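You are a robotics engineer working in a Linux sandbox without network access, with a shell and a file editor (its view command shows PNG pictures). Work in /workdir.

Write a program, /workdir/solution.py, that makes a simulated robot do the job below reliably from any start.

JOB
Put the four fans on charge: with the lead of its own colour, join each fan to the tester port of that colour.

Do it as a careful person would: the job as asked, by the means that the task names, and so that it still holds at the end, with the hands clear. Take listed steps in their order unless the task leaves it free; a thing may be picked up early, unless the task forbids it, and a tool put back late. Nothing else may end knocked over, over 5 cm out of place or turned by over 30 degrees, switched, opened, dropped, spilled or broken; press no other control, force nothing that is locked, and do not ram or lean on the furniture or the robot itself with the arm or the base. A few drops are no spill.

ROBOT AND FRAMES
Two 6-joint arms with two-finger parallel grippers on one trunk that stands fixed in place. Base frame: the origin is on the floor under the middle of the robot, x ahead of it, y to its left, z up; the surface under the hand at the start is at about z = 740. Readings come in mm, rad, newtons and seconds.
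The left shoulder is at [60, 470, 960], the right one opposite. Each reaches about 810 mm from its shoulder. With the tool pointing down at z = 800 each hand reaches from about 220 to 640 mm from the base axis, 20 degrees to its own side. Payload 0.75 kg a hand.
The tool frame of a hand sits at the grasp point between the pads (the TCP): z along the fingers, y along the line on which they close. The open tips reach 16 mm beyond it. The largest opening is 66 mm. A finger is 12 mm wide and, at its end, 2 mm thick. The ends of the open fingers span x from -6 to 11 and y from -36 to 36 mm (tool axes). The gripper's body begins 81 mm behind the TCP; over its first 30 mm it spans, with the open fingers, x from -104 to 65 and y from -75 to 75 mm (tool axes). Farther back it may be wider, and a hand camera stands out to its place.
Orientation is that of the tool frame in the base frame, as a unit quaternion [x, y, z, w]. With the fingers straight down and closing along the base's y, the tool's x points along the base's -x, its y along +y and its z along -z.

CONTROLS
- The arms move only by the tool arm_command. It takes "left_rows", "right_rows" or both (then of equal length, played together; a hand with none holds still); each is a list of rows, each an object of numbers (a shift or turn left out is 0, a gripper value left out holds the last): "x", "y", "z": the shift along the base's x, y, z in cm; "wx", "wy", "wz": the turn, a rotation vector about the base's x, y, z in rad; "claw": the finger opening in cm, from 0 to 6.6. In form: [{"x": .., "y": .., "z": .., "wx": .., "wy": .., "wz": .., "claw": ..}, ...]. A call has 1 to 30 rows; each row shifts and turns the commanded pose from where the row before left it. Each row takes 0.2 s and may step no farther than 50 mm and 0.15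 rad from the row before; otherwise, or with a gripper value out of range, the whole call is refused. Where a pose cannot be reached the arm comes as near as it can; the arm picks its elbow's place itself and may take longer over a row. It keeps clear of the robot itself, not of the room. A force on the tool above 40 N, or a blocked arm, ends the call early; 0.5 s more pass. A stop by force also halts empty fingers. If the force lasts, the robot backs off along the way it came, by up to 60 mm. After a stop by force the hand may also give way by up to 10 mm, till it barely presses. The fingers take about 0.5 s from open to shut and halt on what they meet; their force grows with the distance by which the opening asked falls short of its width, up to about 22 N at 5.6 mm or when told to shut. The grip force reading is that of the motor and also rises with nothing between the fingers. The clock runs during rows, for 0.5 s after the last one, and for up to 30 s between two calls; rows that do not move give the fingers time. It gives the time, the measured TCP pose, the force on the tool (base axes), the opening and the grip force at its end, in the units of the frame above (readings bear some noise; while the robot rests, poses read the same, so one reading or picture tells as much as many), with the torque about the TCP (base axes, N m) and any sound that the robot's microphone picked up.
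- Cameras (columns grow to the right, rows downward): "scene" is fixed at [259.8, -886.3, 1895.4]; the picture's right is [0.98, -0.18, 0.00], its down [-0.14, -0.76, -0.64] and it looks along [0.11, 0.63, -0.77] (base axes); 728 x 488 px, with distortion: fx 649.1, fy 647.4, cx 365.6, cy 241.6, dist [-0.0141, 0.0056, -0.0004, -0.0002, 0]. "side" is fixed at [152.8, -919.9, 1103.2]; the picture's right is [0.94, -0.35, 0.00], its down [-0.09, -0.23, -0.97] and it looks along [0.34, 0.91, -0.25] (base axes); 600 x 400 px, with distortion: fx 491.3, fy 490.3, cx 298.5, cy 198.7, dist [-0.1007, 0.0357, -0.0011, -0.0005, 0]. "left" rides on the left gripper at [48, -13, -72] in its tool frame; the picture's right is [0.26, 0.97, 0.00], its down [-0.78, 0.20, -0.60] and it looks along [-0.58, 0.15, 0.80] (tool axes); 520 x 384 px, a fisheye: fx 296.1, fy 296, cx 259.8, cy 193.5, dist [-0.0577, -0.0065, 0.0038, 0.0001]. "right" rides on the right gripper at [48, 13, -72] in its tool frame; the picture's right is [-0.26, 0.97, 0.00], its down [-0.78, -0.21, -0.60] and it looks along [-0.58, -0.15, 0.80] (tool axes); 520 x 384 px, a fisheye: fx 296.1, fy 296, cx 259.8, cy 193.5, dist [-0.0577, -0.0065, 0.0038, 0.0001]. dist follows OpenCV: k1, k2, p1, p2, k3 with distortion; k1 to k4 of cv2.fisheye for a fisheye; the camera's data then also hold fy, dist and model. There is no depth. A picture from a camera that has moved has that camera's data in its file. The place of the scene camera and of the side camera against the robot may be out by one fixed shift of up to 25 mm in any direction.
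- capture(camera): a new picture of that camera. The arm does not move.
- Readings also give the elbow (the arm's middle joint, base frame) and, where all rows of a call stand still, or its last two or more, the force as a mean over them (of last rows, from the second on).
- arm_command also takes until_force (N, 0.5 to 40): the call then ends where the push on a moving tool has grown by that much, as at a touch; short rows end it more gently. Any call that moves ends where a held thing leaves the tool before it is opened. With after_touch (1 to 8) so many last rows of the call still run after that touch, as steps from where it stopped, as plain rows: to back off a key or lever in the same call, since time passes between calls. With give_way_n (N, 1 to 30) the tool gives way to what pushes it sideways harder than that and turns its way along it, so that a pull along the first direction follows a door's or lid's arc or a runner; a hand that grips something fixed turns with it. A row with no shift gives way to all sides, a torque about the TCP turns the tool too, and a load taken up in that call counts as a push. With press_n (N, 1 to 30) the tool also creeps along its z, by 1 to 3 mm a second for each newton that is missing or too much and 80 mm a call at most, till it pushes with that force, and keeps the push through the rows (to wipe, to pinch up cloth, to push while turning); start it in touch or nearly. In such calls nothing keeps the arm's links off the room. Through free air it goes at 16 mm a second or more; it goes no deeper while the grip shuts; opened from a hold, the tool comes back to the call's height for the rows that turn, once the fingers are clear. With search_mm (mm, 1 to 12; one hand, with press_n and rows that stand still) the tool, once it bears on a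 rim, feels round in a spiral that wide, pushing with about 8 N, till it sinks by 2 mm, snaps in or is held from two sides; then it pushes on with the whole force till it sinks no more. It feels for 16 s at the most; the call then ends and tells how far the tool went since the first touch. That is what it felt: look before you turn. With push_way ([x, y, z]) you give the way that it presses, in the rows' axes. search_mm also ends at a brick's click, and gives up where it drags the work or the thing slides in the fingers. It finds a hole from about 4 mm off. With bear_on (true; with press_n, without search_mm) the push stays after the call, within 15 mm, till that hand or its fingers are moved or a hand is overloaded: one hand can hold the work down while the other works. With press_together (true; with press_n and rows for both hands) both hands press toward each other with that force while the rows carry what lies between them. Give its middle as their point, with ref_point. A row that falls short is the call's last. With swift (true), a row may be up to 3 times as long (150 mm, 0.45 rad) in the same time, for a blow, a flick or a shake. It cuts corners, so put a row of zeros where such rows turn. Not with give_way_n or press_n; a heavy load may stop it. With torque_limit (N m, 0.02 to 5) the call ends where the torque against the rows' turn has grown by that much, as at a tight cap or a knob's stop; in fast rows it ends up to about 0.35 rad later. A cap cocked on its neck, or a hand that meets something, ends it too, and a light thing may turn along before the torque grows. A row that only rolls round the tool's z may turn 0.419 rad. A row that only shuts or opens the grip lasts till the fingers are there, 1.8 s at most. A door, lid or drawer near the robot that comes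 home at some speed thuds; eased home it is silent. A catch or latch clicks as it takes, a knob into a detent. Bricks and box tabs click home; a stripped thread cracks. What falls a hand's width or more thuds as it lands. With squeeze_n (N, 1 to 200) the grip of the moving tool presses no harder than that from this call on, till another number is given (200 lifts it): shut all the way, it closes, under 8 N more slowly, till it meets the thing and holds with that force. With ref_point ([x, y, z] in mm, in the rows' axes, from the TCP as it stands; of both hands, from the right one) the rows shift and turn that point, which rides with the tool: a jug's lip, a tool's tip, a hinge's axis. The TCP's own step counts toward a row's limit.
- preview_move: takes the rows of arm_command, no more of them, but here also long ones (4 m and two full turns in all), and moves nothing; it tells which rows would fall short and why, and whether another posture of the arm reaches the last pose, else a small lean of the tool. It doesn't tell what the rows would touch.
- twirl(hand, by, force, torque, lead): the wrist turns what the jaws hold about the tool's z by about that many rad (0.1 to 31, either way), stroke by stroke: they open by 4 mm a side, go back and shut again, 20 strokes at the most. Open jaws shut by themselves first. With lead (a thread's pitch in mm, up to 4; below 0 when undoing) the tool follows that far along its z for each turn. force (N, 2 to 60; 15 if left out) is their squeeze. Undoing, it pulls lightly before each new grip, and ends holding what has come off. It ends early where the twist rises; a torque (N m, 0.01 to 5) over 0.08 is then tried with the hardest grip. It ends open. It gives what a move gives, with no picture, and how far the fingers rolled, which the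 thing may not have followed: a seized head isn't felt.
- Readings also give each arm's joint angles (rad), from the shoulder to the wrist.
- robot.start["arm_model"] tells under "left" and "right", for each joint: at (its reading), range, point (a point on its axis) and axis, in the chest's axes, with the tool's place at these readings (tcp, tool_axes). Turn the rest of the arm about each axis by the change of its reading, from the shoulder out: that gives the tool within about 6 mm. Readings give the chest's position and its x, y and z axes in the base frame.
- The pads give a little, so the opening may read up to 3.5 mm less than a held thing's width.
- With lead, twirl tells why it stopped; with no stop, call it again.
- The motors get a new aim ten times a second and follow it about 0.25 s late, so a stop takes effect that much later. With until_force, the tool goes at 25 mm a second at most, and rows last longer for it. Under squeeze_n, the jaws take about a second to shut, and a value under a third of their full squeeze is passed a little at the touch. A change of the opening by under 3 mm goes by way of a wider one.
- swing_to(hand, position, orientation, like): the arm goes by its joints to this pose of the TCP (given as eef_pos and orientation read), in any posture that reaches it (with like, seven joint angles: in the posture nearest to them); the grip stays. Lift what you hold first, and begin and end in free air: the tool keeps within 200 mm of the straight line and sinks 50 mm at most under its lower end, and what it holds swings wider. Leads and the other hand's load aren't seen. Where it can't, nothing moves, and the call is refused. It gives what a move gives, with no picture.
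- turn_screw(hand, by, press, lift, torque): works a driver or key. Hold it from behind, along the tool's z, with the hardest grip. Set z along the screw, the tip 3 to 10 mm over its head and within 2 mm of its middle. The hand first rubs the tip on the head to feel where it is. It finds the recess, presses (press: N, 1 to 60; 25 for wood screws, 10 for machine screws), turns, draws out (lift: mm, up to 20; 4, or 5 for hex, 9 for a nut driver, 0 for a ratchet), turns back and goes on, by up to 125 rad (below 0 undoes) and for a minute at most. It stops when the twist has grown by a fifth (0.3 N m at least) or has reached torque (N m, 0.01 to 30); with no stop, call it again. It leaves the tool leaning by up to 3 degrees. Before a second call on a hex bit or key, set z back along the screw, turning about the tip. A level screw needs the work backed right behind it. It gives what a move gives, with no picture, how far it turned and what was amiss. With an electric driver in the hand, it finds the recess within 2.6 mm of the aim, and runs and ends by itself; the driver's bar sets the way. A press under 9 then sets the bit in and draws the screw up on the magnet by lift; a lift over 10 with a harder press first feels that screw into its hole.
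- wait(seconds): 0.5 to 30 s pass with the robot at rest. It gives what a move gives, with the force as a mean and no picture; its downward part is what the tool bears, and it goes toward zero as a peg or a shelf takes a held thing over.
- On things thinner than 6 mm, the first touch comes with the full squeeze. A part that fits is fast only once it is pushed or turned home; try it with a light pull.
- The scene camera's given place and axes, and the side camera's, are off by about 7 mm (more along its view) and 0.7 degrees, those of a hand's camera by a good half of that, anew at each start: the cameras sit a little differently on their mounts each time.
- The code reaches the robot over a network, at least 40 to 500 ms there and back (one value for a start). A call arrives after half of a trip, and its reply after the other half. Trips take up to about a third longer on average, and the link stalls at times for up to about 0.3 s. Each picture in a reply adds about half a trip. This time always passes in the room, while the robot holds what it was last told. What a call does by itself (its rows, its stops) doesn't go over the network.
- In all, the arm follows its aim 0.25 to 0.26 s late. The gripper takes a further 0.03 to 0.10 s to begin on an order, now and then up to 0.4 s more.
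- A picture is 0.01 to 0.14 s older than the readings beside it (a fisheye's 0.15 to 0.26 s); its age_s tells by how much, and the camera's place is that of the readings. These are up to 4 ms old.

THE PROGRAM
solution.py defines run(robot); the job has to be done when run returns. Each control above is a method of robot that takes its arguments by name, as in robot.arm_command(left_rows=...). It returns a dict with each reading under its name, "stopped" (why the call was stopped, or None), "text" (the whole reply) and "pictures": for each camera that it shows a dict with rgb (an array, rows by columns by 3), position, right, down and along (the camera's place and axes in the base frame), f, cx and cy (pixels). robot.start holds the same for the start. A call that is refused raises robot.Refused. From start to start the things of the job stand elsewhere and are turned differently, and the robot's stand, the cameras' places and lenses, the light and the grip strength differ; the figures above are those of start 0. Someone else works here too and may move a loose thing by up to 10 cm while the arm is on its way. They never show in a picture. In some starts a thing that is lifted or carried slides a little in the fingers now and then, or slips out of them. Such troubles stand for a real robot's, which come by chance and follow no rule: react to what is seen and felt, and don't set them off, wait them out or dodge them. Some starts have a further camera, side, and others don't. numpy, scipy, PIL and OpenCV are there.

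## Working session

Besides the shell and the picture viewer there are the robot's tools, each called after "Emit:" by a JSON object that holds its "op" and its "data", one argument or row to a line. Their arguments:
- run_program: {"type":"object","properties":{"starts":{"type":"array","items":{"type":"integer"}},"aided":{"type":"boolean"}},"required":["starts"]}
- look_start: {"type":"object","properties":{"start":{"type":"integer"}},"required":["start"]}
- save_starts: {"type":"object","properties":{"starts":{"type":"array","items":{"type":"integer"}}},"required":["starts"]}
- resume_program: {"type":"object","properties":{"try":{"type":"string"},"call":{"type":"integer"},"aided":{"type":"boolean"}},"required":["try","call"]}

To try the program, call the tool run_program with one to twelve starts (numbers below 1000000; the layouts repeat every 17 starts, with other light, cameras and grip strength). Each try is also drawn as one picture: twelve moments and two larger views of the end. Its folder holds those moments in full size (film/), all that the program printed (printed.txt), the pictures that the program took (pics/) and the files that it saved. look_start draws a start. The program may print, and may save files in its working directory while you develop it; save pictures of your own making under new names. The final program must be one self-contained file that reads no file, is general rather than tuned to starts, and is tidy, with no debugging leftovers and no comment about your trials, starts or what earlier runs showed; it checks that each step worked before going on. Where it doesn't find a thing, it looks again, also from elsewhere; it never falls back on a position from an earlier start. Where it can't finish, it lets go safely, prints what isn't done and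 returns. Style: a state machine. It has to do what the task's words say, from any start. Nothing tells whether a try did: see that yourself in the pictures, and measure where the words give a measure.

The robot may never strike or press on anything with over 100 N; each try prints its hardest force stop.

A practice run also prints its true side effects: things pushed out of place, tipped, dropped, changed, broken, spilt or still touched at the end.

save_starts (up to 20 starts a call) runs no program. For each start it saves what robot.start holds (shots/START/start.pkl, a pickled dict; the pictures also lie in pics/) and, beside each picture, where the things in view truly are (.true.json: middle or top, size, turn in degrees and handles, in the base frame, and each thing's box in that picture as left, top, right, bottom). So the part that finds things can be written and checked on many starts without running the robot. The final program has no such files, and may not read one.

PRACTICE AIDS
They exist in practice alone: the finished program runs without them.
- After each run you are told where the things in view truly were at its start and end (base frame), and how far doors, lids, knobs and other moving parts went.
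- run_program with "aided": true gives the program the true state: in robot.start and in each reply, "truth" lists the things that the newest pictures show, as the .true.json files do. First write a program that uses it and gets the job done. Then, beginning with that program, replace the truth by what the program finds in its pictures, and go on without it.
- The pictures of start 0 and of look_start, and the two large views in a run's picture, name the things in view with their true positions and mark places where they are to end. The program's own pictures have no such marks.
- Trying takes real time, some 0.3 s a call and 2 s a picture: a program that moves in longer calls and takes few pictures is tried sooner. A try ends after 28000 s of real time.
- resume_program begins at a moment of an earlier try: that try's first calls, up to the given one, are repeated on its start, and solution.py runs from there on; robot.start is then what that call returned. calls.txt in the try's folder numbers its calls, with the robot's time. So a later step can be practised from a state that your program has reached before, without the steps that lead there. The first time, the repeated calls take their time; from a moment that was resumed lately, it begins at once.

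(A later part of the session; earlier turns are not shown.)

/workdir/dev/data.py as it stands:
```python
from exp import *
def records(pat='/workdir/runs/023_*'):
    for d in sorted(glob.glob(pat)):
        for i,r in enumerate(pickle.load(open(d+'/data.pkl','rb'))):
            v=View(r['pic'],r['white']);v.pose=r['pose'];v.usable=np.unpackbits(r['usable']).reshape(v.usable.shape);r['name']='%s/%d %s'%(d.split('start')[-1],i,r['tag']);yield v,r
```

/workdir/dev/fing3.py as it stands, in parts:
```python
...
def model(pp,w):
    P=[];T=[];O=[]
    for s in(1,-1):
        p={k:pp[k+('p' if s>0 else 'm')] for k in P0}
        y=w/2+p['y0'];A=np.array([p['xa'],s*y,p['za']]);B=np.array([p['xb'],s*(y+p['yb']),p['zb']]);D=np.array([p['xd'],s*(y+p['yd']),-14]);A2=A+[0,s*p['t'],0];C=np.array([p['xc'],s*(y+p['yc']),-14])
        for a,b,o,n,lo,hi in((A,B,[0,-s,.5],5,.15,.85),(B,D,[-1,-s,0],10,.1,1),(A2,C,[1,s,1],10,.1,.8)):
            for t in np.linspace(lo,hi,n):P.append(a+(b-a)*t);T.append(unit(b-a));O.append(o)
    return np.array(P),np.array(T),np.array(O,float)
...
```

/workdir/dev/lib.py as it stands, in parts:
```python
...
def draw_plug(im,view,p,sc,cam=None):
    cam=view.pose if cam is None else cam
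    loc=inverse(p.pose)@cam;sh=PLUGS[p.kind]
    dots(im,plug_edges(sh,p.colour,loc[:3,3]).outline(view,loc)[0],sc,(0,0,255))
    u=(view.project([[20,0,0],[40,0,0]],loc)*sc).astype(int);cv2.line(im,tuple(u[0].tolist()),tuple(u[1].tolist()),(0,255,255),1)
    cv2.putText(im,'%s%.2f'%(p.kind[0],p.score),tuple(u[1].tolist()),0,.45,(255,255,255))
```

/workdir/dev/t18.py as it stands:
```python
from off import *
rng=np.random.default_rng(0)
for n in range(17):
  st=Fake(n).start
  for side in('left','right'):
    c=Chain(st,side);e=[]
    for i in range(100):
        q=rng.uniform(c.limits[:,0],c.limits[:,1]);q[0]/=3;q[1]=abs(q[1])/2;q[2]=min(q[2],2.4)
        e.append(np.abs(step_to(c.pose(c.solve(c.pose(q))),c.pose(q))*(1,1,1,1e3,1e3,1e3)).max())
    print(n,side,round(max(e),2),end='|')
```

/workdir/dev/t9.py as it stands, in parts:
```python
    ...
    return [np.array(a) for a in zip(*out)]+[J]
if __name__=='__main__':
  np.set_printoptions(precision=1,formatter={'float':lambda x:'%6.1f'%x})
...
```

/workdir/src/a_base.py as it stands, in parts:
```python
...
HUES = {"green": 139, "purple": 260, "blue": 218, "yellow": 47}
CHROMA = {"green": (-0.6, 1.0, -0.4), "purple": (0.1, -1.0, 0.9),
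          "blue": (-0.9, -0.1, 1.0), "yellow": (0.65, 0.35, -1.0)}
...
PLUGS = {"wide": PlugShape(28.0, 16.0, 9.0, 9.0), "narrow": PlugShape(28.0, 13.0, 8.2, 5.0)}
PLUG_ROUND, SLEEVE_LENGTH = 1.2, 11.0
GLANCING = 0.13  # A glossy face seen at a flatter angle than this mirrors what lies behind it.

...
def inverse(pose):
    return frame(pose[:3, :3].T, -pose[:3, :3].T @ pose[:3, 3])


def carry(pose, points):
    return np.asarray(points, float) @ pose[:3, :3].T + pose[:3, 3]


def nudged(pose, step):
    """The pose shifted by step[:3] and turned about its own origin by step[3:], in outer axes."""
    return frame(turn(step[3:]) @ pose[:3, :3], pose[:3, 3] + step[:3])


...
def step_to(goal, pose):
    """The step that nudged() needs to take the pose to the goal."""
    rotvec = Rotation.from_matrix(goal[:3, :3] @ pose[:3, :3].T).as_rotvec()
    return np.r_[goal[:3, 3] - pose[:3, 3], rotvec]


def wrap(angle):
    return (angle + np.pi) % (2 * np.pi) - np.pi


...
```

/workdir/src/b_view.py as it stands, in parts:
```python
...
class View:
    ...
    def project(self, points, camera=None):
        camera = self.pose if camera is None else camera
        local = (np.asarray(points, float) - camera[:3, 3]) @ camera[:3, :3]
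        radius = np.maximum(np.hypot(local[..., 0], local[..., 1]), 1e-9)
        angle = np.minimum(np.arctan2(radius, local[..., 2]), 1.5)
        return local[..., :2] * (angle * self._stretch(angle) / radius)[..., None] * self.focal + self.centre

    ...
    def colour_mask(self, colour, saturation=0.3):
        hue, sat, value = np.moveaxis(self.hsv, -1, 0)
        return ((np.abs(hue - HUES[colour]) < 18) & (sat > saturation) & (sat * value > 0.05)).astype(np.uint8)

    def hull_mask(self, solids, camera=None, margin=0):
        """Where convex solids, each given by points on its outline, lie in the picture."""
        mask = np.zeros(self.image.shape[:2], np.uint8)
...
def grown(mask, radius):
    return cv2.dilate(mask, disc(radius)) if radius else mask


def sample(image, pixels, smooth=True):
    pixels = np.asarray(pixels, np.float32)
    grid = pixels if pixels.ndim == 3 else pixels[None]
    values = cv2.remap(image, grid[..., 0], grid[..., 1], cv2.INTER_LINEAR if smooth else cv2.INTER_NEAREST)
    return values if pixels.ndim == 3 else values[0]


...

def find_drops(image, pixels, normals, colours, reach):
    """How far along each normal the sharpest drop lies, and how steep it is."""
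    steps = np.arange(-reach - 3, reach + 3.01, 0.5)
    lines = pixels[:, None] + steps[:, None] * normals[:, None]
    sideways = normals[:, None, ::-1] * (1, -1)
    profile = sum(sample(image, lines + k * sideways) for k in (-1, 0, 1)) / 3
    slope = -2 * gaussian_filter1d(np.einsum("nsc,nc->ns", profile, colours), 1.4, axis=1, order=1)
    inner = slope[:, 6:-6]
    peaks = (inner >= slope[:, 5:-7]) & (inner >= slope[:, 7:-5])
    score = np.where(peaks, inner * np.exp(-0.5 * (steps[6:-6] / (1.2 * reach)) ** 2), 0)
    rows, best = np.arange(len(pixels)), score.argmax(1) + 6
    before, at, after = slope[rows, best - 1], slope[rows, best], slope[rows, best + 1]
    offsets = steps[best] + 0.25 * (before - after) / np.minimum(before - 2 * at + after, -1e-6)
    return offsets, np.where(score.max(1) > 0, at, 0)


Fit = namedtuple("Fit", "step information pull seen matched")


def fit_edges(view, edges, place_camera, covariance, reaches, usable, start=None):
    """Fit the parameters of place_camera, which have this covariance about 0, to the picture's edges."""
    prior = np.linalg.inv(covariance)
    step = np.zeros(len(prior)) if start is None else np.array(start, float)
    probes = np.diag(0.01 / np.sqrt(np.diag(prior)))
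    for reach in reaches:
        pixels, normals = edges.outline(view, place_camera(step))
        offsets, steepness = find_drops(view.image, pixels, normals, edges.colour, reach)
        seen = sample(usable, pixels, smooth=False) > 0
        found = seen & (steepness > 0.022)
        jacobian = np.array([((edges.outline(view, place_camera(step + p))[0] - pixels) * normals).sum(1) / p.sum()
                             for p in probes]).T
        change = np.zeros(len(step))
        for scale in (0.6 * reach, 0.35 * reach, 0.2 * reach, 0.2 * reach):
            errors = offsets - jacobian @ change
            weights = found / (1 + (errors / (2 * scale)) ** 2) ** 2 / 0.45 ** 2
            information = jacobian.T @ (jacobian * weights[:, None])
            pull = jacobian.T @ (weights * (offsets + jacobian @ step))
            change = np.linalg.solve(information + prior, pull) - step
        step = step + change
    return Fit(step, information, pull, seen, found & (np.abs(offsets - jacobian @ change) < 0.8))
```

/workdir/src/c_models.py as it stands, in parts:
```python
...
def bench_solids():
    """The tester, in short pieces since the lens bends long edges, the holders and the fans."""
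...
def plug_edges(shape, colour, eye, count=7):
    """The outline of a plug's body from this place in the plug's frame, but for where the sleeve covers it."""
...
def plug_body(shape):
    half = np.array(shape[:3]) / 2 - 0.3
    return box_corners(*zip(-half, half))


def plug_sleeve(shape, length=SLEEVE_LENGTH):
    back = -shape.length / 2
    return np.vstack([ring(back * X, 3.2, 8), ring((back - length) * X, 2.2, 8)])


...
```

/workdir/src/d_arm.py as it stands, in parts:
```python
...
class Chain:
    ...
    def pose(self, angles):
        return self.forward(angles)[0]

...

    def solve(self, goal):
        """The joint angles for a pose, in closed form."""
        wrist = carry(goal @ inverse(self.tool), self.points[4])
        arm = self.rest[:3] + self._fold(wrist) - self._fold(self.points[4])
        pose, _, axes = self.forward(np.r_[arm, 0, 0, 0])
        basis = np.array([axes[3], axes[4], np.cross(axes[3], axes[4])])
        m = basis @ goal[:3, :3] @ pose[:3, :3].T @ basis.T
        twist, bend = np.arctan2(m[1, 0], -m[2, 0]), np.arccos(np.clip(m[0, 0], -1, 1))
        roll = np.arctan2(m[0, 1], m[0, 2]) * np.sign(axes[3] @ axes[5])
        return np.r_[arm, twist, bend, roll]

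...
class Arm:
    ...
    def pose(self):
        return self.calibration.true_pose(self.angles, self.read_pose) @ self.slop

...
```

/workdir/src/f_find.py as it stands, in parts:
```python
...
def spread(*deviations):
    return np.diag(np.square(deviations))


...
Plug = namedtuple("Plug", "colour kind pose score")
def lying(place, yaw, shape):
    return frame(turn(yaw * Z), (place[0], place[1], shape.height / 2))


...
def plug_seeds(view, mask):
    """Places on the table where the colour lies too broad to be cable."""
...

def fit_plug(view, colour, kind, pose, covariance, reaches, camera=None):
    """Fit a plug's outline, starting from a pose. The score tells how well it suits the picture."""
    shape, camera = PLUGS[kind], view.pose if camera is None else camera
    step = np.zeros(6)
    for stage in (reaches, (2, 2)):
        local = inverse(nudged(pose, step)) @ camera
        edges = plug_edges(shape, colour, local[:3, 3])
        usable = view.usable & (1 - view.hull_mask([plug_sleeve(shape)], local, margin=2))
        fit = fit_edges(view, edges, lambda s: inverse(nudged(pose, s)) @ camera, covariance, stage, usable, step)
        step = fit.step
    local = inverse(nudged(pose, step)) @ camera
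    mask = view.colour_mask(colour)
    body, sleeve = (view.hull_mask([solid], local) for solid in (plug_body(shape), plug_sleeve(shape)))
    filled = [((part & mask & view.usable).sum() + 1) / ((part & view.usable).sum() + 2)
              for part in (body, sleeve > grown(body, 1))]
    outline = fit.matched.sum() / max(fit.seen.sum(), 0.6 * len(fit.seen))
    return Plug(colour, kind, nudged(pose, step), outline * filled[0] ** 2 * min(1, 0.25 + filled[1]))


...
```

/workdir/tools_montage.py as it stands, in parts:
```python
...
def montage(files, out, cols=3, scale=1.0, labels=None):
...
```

```bash
cd /workdir; python - <<'E'
p='src/d_arm.py';s=open(p).read()
s=s.replace('''    def solve(self, goal):
        """The joint angles for a pose, in closed form."""
''','''    def solve(self, goal):
        """The joint angles for a pose. A second pass makes up for the rounding in the arm's model."""
        angles = self._closed_form(goal)
        return angles + wrap(angles - self._closed_form(self.pose(angles)))

    def _closed_form(self, goal):
''')
open(p,'w').write(s)

p='src/b_view.py';s=open(p).read()
a=s.index('def find_drops');b=s.index('Fit = namedtuple')
s=s[:a]+'''def find_drops(image, pixels, normals, colours, reach, mask=None):
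    """How far along each normal the sharpest drop lies, and how steep it is.

    With a mask, any change of colour counts as a drop, but only where the normal leaves the mask.
    """
    steps = np.arange(-reach - 3, reach + 3.01, 0.5)
    lines = pixels[:, None] + steps[:, None] * normals[:, None]
    sideways = normals[:, None, ::-1] * (1, -1)
    slopes = -2 * gaussian_filter1d(sum(sample(image, lines + k * sideways) for k in (-1, 0, 1)) / 3, 1.4, 1, order=1)
    if mask is None:
        slope, leaving = np.einsum("nsc,nc->ns", slopes, colours), 1
    else:
        inside = sample(mask.astype(np.float32), lines)
        slope, leaving = np.linalg.norm(slopes, axis=-1), np.maximum(inside[:, 1:-11] - inside[:, 10:-2], 0)
    inner = slope[:, 6:-6]
    peaks = (inner >= slope[:, 5:-7]) & (inner >= slope[:, 7:-5])
    strength = np.where(peaks, inner * leaving, 0)
    best = (strength * np.exp(-0.5 * (steps[6:-6] / (1.2 * reach)) ** 2)).argmax(1)
    rows = np.arange(len(pixels))
    before, at, after = (slope[rows, best + k] for k in (5, 6, 7))
    return steps[best + 6] + 0.25 * (before - after) / np.minimum(before - 2 * at + after, -1e-6), strength[rows, best]


'''+s[b:]
s=s.replace("reaches, usable, start=None):","reaches, usable, start=None, mask=None):").replace("edges.colour, reach)","edges.colour, reach, mask)")
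s=s.replace('''        hue, sat, value = np.moveaxis(self.hsv, -1, 0)
        return ((np.abs(hue - HUES[colour]) < 18) & (sat > saturation) & (sat * value > 0.05)).astype(np.uint8)''','''        hue, sat, value = np.moveaxis(self.hsv, -1, 0)
        return ((np.abs(hue - HUES[colour]) < 18) & (sat > saturation) & (sat * value > 0.05)).astype(np.uint8)

    def lead_mask(self, colour, share=0.55):
        return self.colour_mask(colour, share * LEAD_SATURATIONS[colour])''')
open(p,'w').write(s)

p='src/a_base.py';s=open(p).read()
s=s.replace('''CHROMA = {"green"''','''LEAD_SATURATIONS = {"green": 0.55, "purple": 0.5, "blue": 0.7, "yellow": 0.76}
CHROMA = {"green"''').replace("GLANCING = 0.13  # A glossy face seen at a flatter angle than this mirrors what lies behind it.","GLANCING = 0.13  # A glossy face seen at a flatter angle than this mirrors what lies behind it.")
open(p,'w').write(s)

p='src/f_find.py';s=open(p).read()
a=s.index('def fit_plug');
s=s[:a]+'''def fit_plug(view, colour, kind, pose, covariance, reaches, mask, camera=None):
    """Fit a plug's outline to its colour, starting from a pose. The score tells how well it suits the picture."""
    shape, camera = PLUGS[kind], view.pose if camera is None else camera
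    step = np.zeros(6)
    for stage in (reaches, (2, 2)):
        local = inverse(nudged(pose, step)) @ camera
        edges = plug_edges(shape, colour, local[:3, 3])
        usable = view.usable & (1 - view.hull_mask([plug_sleeve(shape)], local, margin=2))
        fit = fit_edges(view, edges, lambda s: inverse(nudged(pose, s)) @ camera, covariance, stage, usable, step, mask)
        step = fit.step
    local = inverse(nudged(pose, step)) @ camera
    body, sleeve = (view.hull_mask([solid], local) for solid in (plug_body(shape), plug_sleeve(shape)))
    filled = [((part & mask & view.usable).sum() + 1) / ((part & view.usable).sum() + 2)
              for part in (body, sleeve > grown(body, 1))]
    outline = fit.matched.sum() / max(fit.seen.sum(), 0.6 * len(fit.seen))
    return Plug(colour, kind, nudged(pose, step), outline * filled[0] ** 2 * min(1, 0.25 + filled[1]))


def find_plugs(view, colour):
    """The plugs of this colour that lie on the table in this picture, the clearest first."""
    open_table = view.usable & (1 - view.hull_mask(bench_solids(), margin=2))
    mask = view.lead_mask(colour) & open_table
    evidence = (2.0 * mask - open_table).astype(np.float32)
    covariance = spread(3, 3, 1.2, 0.02, 0.02, 0.12)
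    found = []
    for seed in plug_seeds(view, mask):
        if any(plug.score > 0.8 and np.linalg.norm(carry(inverse(plug.pose), seed) / (20, 9, 99)) < 1 for plug in found):
            continue
        scale = view.focal[0] / np.linalg.norm(seed - view.pose[:3, 3])
        found += [fit_plug(view, colour, kind, lying(place, yaw, shape), covariance, (2 + 1.5 * scale, 2 + 0.5 * scale), mask)
                  for place, yaw in rough_plug_poses(view, evidence, seed) for kind, shape in PLUGS.items()]
    plugs = []
    for plug in sorted(found, key=lambda plug: -plug.score):
        if plug.score > 0.4 and all(np.linalg.norm(step_to(plug.pose, other.pose)[:3]) > 12 for other in plugs):
            plugs.append(plug)
    return plugs


'''
open(p,'w').write(s)
E
python dev/t18.py | cut -c1-200
cat > dev/t20.py <<'E'
from data import *
import collections
from multiprocessing import Pool
def crop(v,pose,ps,txt):
    sc=max(1,int(np.linalg.norm(pose[:3,3]-v.pose[:3,3])/60));im=bgr(v,sc)
    for p in ps:draw_plug(im,v,p,sc)
    u=(v.project(pose[:3,3])*sc).astype(int);im=cv2.copyMakeBorder(im,300,300,300,300,0)[u[1]+170:u[1]+430,u[0]+170:u[0]+430].copy()
    if im.shape[:2]!=(260,260):im=np.zeros((260,260,3),np.uint8)
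    cv2.putText(im,txt,(2,252),0,.4,(255,255,255));return im
def one(a):
    v,r=a;out=[];free=v.usable&(1-v.hull_mask(bench_solids(),margin=2));t=time.time()
    for c in HUES:
        ps=find_plugs(v,c);used=set()
        for (cc,k),p in r['truth'].items():
            if cc!=c:continue
            m=v.hull_mask([carry(p,plug_body(PLUGS[k]))]);u=v.project(p[:3,3])
            vis=(m&free).sum()/max(m.sum(),1)*(0<u[0]<520 and 0<u[1]<384);dist=np.linalg.norm(p[:3,3]-v.pose[:3,3])
            i=min(range(len(ps)),key=lambda i:np.linalg.norm(step_to(ps[i].pose,p)[:2]),default=None)
            if i is not None and np.linalg.norm(step_to(ps[i].pose,p)[:2])<14:
                used.add(i);d=step_to(ps[i].pose,p);res='ok' if ps[i].kind==k and abs(d[5])<.25 else 'dir' if abs(d[5])>=.25 else 'kind'
                out.append((res,dist,vis,ps[i].score,d,crop(v,p,ps,'%s %s %s'%(r['name'][:6],k,res)) if res!='ok' or ps[i].score<.6 else None))
            elif vis>.7 and dist<2.3*v.pose[2,3]:out.append(('miss',dist,vis,0,None,crop(v,p,ps,'%s %s miss'%(r['name'][:6],k))))
        for i,q in enumerate(ps):
            if i not in used:out.append(('false',np.linalg.norm(q.pose[:3,3]-v.pose[:3,3]),1,q.score,None,crop(v,q.pose,[q],'%s false'%r['name'][:6])))
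    return out,time.time()-t
if __name__=='__main__':
    cv2.setNumThreads(1)
    with Pool(2) as pool:R=pool.map(one,list(records()),4)
    print('time',np.mean([t for _,t in R]));R=[x for o,_ in R for x in o]
    for lo,hi in((0,170),(170,300),(300,400),(400,900)):
        S=[x for x in R if lo<x[1]<=hi];ok=[x for x in S if x[0]=='ok']
        print(lo,hi,dict(collections.Counter(x[0] for x in S)),'score',np.percentile([x[3] for x in ok],[5,25,50]),'mean',np.mean([x[4] for x in ok],0),'sd',np.std([x[4] for x in ok],0))
    bad=sorted([x for x in R if x[5] is not None],key=lambda x:x[1]);print(len(bad));montage([x[5] for x in bad[:35]],'v/m.png',7,1,labels=['%d %.2f'%(x[1],x[2]) for x in bad[:35]])
E
OMP_NUM_THREADS=1 OPENBLAS_NUM_THREADS=1 python dev/t20.py
```

```text
0 left 0.0|0 right 0.0|1 left 0.0|1 right 0.0|2 left 0.0|2 right 0.0|3 left 0.0|3 right 0.0|4 left 0.0|4 right 0.0|5 left 0.0|5 right 0.0|6 left 0.0|6 right 0.0|7 left 0.0|7 right 0.0|8 left 0.0|8 rig
time 0.4210669459128866
0 170 {'ok': 117} score [0.6  0.82 0.88] mean [ 0.27 -0.05 -0.6   0.    0.01  0.  ] sd [1.4  1.1  0.95 0.01 0.01 0.01]
170 300 {'ok': 64, 'kind': 4, 'miss': 1} score [0.5  0.63 0.7 ] mean [-0.78  0.11 -0.07  0.    0.    0.  ] sd [1.86 1.47 1.1  0.01 0.01 0.02]
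300 400 {'ok': 53, 'kind': 4, 'miss': 1} score [0.56 0.63 0.71] mean [-1.46 -0.55  0.12  0.    0.   -0.  ] sd [1.68 1.21 0.4  0.   0.   0.01]
400 900 {'kind': 3, 'ok': 10, 'miss': 5} score [0.43 0.53 0.58] mean [ 0.02  0.49  0.33  0.   -0.   -0.01] sd [1.56 1.82 0.61 0.   0.   0.01]
51
```

View /workdir/v/m.png

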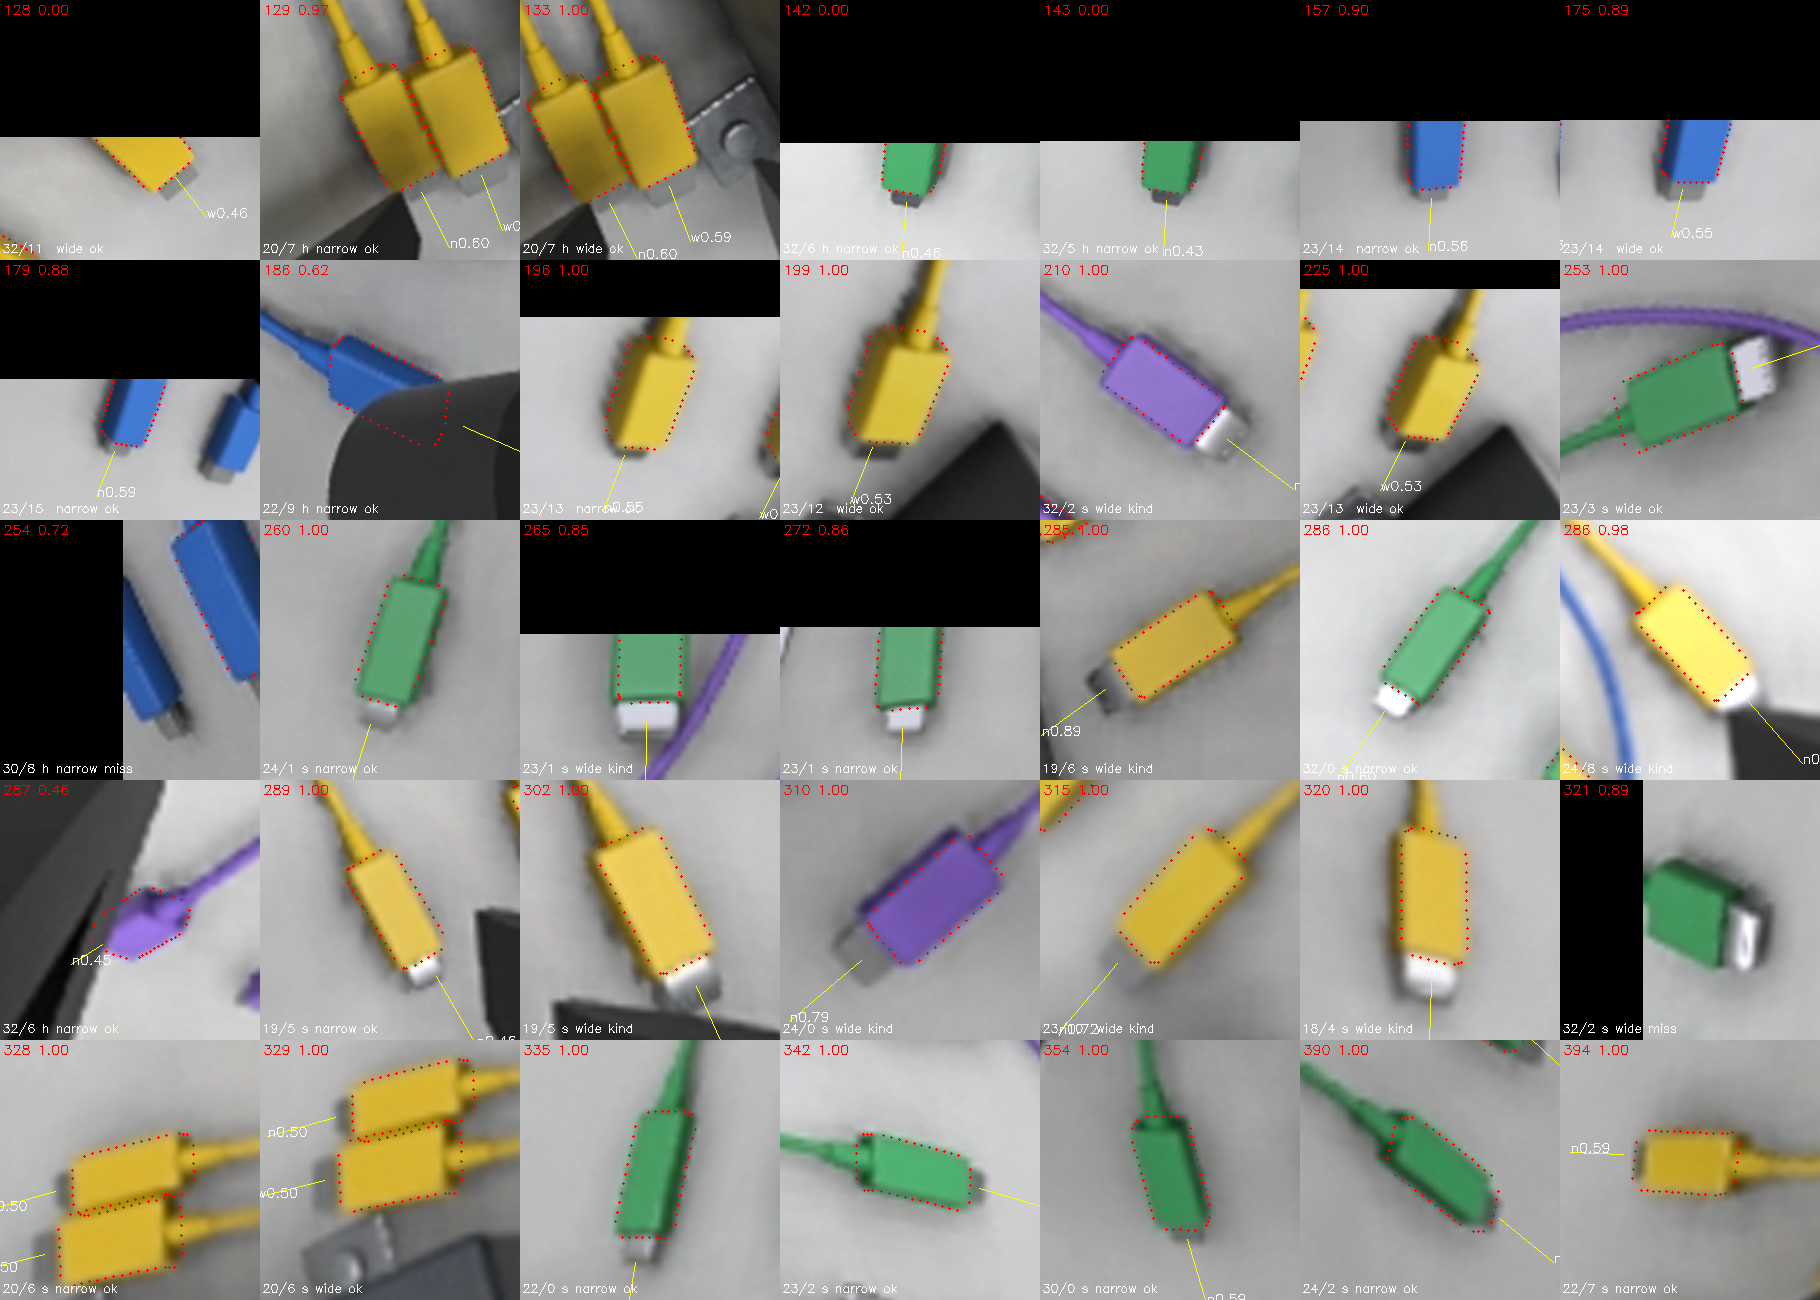

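```bash
cd /workdir && ls && ls src dev runs | head -100 && wc -l src/*.py && cat src/a_base.py src/b_view.py
```

```text
__pycache__
dev
old
pics
runs
shots
solution.py
src
start0
tools_montage.py
v
dev:
__pycache__
ba0.pkl
ba0.py
ba004.pkl
ba1.py
ba2.py
base.py
cam.py
caps004.pkl
ck_a.pkl
ck_b.pkl
ck_c.pkl
ck_d.pkl
ck_e.pkl
col.py
data.py
exp.py
fcs.pkl
fing.py
fing2.py
fing3.py
fr.py
kin.py
lib.py
off.py
stiff.py
t1.py
t10.py
t11.py
t12.py
t13.py
t14.py
t15.py
t16.py
t17.py
t18.py
t19.py
t2.py
t20.py
t3.py
t4.py
t5.py
t6.py
t7.py
t8.py
t9.py
vis.py

runs:
002_start0
003_start4
004_start0
005_start0
006_start0
007_start0
008_start0
009_start0
010_start0
011_start0
012_start0
013_start0
014_start0
015_start0
016_start0
017_start0
018_start0
019_start0
020_start1
020_start3
021_start0
022_start0
023_start18
023_start19
023_start20
023_start22
023_start23
023_start24
023_start30
023_start32
024_start23
025_start0

src:
a_base.py
b_view.py
c_models.py
d_arm.py
e_plan.py
f_find.py
g_skills.py
  114 src/a_base.py
  166 src/b_view.py
  162 src/c_models.py
  282 src/d_arm.py
  119 src/e_plan.py
  139 src/f_find.py
  109 src/g_skills.py
 1091 total
"""Join each of four fans to the tester port of its colour with the lead of that colour.

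All places are in the bench frame: the origin lies on the table under the middle of the tester's
front, x points into the tester, y to the left and z up. Units are mm and rad. Each arm finds this
frame with its own camera and learns from it how far its readings are off.
"""
from collections import namedtuple
from itertools import product

import cv2
import numpy as np
from scipy.ndimage import gaussian_filter1d
from scipy.optimize import least_squares
from scipy.sparse.csgraph import dijkstra
from scipy.spatial.transform import Rotation

TABLE_Z = 740.0
HUES = {"green": 139, "purple": 260, "blue": 218, "yellow": 47}
LEAD_SATURATIONS = {"green": 0.55, "purple": 0.5, "blue": 0.7, "yellow": 0.76}
CHROMA = {"green": (-0.6, 1.0, -0.4), "purple": (0.1, -1.0, 0.9),
          "blue": (-0.9, -0.1, 1.0), "yellow": (0.65, 0.35, -1.0)}
LIGHT = (1 / 3, 1 / 3, 1 / 3)
DARK = (-1 / 3, -1 / 3, -1 / 3)
X, Y, Z = np.eye(3)

# The tester, its ports, and the fans in their holders.
TESTER_DEPTH, TESTER_HALF, TESTER_TOP = 120.0, 220.0, 55.1
PORT_YS, PORT_Z, PORT_RIM = (125.0, 42.0, -42.0, -125.0), 30.7, (7.31, 3.47)
PLATE_HALF, PLATE_ZS = 19.09, (15.12, 47.18)
LABEL_XS = (12.36, 31.15)
FAN_YS = (159.0, 53.0, -53.0, -159.0)
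HOLDER_XS, HOLDER_HALF, HOLDER_TOP = (59.83, 103.44), 27.44, 93.0
HANDLE_XS, HANDLE_HALF, HANDLE_ROUND = (65.5, 97.4), 21.61, 3.0
SOCKET_Z, SOCKET_HOLE = 130.7, (4.79, 1.72)
LAMP_Y, LAMP_Z, LAMP_RADIUS = 13.66, 126.84, 1.86
HEAD_XS, HEAD_Z, HEAD_RADIUS = (65.3, 109.0), 213.5, 47.84
KNOB_XS, KNOB_RADIUS = (109.0, 122.0), 15.0
TAB_XS, TAB_END, TAB_TOP = (49.0, 71.0), 241.0, 6.0

# The plate that the arms stand on (base frame).
STAND_EDGE, STAND_TOP = 195.0, 835.0

# A plug's frame sits in the middle of its coloured body, with x toward the metal shell.
PlugShape = namedtuple("PlugShape", "length width height shell")
PLUGS = {"wide": PlugShape(28.0, 16.0, 9.0, 9.0), "narrow": PlugShape(28.0, 13.0, 8.2, 5.0)}
PLUG_ROUND, SLEEVE_LENGTH = 1.2, 11.0
GLANCING = 0.13  # A glossy face seen at a flatter angle than this mirrors what lies behind it.

# The corner of the fingertips that lies lowest when the hand leans forward (tool frame).
TIP = np.array([8.45, 0.0, 16.0])


# ---------------------------------------------------------------- geometry

def unit(v):
    v = np.asarray(v, float)
    return v / np.maximum(np.linalg.norm(v, axis=-1, keepdims=True), 1e-12)


def turn(rotvec):
    return cv2.Rodrigues(np.asarray(rotvec, float))[0]


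def frame(rotation=np.eye(3), place=(0, 0, 0)):
    pose = np.eye(4)
    pose[:3, :3], pose[:3, 3] = rotation, place
    return pose


def inverse(pose):
    return frame(pose[:3, :3].T, -pose[:3, :3].T @ pose[:3, 3])


def carry(pose, points):
    return np.asarray(points, float) @ pose[:3, :3].T + pose[:3, 3]


def nudged(pose, step):
    """The pose shifted by step[:3] and turned about its own origin by step[3:], in outer axes."""
    return frame(turn(step[3:]) @ pose[:3, :3], pose[:3, 3] + step[:3])


def shifted(pose, offset):
    return frame(pose[:3, :3], pose[:3, 3] + offset)


def step_to(goal, pose):
    """The step that nudged() needs to take the pose to the goal."""
    rotvec = Rotation.from_matrix(goal[:3, :3] @ pose[:3, :3].T).as_rotvec()
    return np.r_[goal[:3, 3] - pose[:3, 3], rotvec]


def wrap(angle):
    return (angle + np.pi) % (2 * np.pi) - np.pi


def heading(yaw):
    return np.array([np.cos(yaw), np.sin(yaw), 0.0])


def yaw_of(pose):
    return np.arctan2(pose[1, 0], pose[0, 0])


def hand_pose(tip, yaw=0.0, lean=0.0, roll=0.0):
    """The tool pose with the fingertips at a place, leaning from the vertical toward a heading and to its left."""
    rotation = turn(yaw * Z) @ turn(roll * X) @ turn(-lean * Y) @ np.diag([-1.0, 1.0, -1.0])
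    return frame(rotation, np.asarray(tip, float) - rotation @ TIP)


def box_corners(xs, ys, zs):
    return np.array([(x, y, z) for x in xs for y in ys for z in zs], float)


# ---------------------------------------------------------------- pictures

def white_of(rgb):
    """The colour that the grey table and walls have in this picture."""
    pixels = rgb[::4, ::4].reshape(-1, 3).astype(float)
    pixels = pixels[(pixels.mean(1) > np.percentile(pixels.mean(1), 55)) & (pixels.max(1) < 253)]
    white = np.median(pixels, 0)
    grey = pixels[np.ptp(pixels / white, axis=1) < 0.1 * (pixels / white).mean(1)]
    if len(grey) < 50:
        return white
    return np.median(grey / grey.mean(1, keepdims=True), 0) * np.median(grey.mean(1))


class View:
    """A hand camera's picture, scaled so that the table is white, with its fisheye lens."""

    def __init__(self, picture, white):
        self.image = (picture["rgb"] / white).astype(np.float32)
        u, _, v = np.linalg.svd(np.array([picture[k] for k in ("right", "down", "along")]).T)
        self.read_pose = frame(u @ v, picture["position"])
        self.pose = self.read_pose
        self.focal = np.array([picture["f"], picture.get("fy", picture["f"])])
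        self.centre = np.array([picture["cx"], picture["cy"]])
        self.dist = np.asarray(picture["dist"], float)
        self.hsv = cv2.cvtColor(cv2.GaussianBlur(self.image, (0, 0), 0.6), cv2.COLOR_RGB2HSV)
        rows, columns = np.indices(self.image.shape[:2])
        self.usable = (np.hypot(columns - self.centre[0], rows - self.centre[1]) < 280).astype(np.uint8)
        self.usable[:3], self.usable[-3:], self.usable[:, :3], self.usable[:, -3:] = 0, 0, 0, 0

    def _stretch(self, angle):
        k, a = self.dist, angle * angle
        return 1 + a * (k[0] + a * (k[1] + a * (k[2] + a * k[3])))

    def project(self, points, camera=None):
        camera = self.pose if camera is None else camera
        local = (np.asarray(points, float) - camera[:3, 3]) @ camera[:3, :3]
        radius = np.maximum(np.hypot(local[..., 0], local[..., 1]), 1e-9)
        angle = np.minimum(np.arctan2(radius, local[..., 2]), 1.5)
        return local[..., :2] * (angle * self._stretch(angle) / radius)[..., None] * self.focal + self.centre

    def rays(self, pixels):
        flat = (np.asarray(pixels, float) - self.centre) / self.focal
        radius = np.maximum(np.linalg.norm(flat, axis=-1, keepdims=True), 1e-9)
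        angle = radius
        for _ in range(10):
            angle = radius / self._stretch(angle)
        return np.concatenate([flat * np.sin(angle) / radius, np.cos(angle)], -1) @ self.pose[:3, :3].T

    def on_plane(self, pixels, axis, level):
        rays = self.rays(pixels)
        return self.pose[:3, 3] + rays * ((level - self.pose[axis, 3]) / rays[..., axis])[..., None]

    def colour_mask(self, colour, saturation=0.3):
        hue, sat, value = np.moveaxis(self.hsv, -1, 0)
        return ((np.abs(hue - HUES[colour]) < 18) & (sat > saturation) & (sat * value > 0.05)).astype(np.uint8)

    def lead_mask(self, colour, share=0.55):
        return self.colour_mask(colour, share * LEAD_SATURATIONS[colour])

    def hull_mask(self, solids, camera=None, margin=0):
        """Where convex solids, each given by points on its outline, lie in the picture."""
        mask = np.zeros(self.image.shape[:2], np.uint8)
        for points in solids:
            hull = cv2.convexHull(np.round(self.project(points, camera) * 16).astype(np.int32))
            cv2.fillConvexPoly(mask, hull, 1, shift=4)
        return grown(mask, margin)


def disc(radius):
    return cv2.getStructuringElement(cv2.MORPH_ELLIPSE, (2 * radius + 1, 2 * radius + 1))


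def grown(mask, radius):
    return cv2.dilate(mask, disc(radius)) if radius else mask


def sample(image, pixels, smooth=True):
    pixels = np.asarray(pixels, np.float32)
    grid = pixels if pixels.ndim == 3 else pixels[None]
    values = cv2.remap(image, grid[..., 0], grid[..., 1], cv2.INTER_LINEAR if smooth else cv2.INTER_NEAREST)
    return values if pixels.ndim == 3 else values[0]


class Edges:
    """Points on a model's edges. Across each, going outward, a weighted sum of colours drops."""

    def __init__(self):
        self.items = []

    def line(self, start, end, outward, colour, count, radius=0.0, group=""):
        start, end = np.asarray(start, float), np.asarray(end, float)
        for share in (np.arange(count) + 0.5) / count:
            self.items.append((start + share * (end - start), unit(end - start), outward, colour, radius, group))

    def rectangle(self, middle, half_width, half_height, colour, counts, corner, sign=1, group=""):
        for side in (1, -1):
            mid, half = middle + side * half_height * Z, (half_width - corner) * Y
            self.line(mid - half, mid + half, sign * side * Z, colour, counts[0], group=group)
            mid, half = middle + side * half_width * Y, (half_height - corner) * Z
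            self.line(mid - half, mid + half, sign * side * Y, colour, counts[1], group=group)

    def done(self):
        columns = list(zip(*self.items))
        self.point, self.along, self.outward, self.colour, self.radius = (np.array(c, float) for c in columns[:5])
        self.group = np.array(columns[5])
        return self

    def outline(self, view, camera):
        """The pixels of the points and the outward normals there."""
        across = unit(np.cross(self.along, self.point - camera[:3, 3]))
        across *= np.sign((across * self.outward).sum(1))[:, None]
        points = self.point + across * self.radius[:, None]
        pixels, ahead, beside = view.project([points, points + 0.1 * self.along, points + 0.1 * across], camera)
        normals = unit(ahead - pixels)[:, ::-1] * (1, -1)
        return pixels, normals * np.sign(((beside - pixels) * normals).sum(1))[:, None]


def find_drops(image, pixels, normals, colours, reach, mask=None):
    """How far along each normal the sharpest drop lies, and how steep it is.

    With a mask, any change of colour counts as a drop, but only where the normal leaves the mask.
    """
    steps = np.arange(-reach - 3, reach + 3.01, 0.5)
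    lines = pixels[:, None] + steps[:, None] * normals[:, None]
    sideways = normals[:, None, ::-1] * (1, -1)
    slopes = -2 * gaussian_filter1d(sum(sample(image, lines + k * sideways) for k in (-1, 0, 1)) / 3, 1.4, 1, order=1)
    if mask is None:
        slope, leaving = np.einsum("nsc,nc->ns", slopes, colours), 1
    else:
        inside = sample(mask.astype(np.float32), lines)
        slope, leaving = np.linalg.norm(slopes, axis=-1), np.maximum(inside[:, 1:-11] - inside[:, 10:-2], 0)
    inner = slope[:, 6:-6]
    peaks = (inner >= slope[:, 5:-7]) & (inner >= slope[:, 7:-5])
    strength = np.where(peaks, inner * leaving, 0)
    best = (strength * np.exp(-0.5 * (steps[6:-6] / (1.2 * reach)) ** 2)).argmax(1)
    rows = np.arange(len(pixels))
    before, at, after = (slope[rows, best + k] for k in (5, 6, 7))
    return steps[best + 6] + 0.25 * (before - after) / np.minimum(before - 2 * at + after, -1e-6), strength[rows, best]


Fit = namedtuple("Fit", "step information pull seen matched")


def fit_edges(view, edges, place_camera, covariance, reaches, usable, start=None, mask=None):
    """Fit the parameters of place_camera, which have this covariance about 0, to the picture's edges."""
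    prior = np.linalg.inv(covariance)
    step = np.zeros(len(prior)) if start is None else np.array(start, float)
    probes = np.diag(0.01 / np.sqrt(np.diag(prior)))
    for reach in reaches:
        pixels, normals = edges.outline(view, place_camera(step))
        offsets, steepness = find_drops(view.image, pixels, normals, edges.colour, reach, mask)
        seen = sample(usable, pixels, smooth=False) > 0
        found = seen & (steepness > 0.022)
        jacobian = np.array([((edges.outline(view, place_camera(step + p))[0] - pixels) * normals).sum(1) / p.sum()
                             for p in probes]).T
        change = np.zeros(len(step))
        for scale in (0.6 * reach, 0.35 * reach, 0.2 * reach, 0.2 * reach):
            errors = offsets - jacobian @ change
            weights = found / (1 + (errors / (2 * scale)) ** 2) ** 2 / 0.45 ** 2
            information = jacobian.T @ (jacobian * weights[:, None])
            pull = jacobian.T @ (weights * (offsets + jacobian @ step))
            change = np.linalg.solve(information + prior, pull) - step
        step = step + change
    return Fit(step, information, pull, seen, found & (np.abs(offsets - jacobian @ change) < 0.8))
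```

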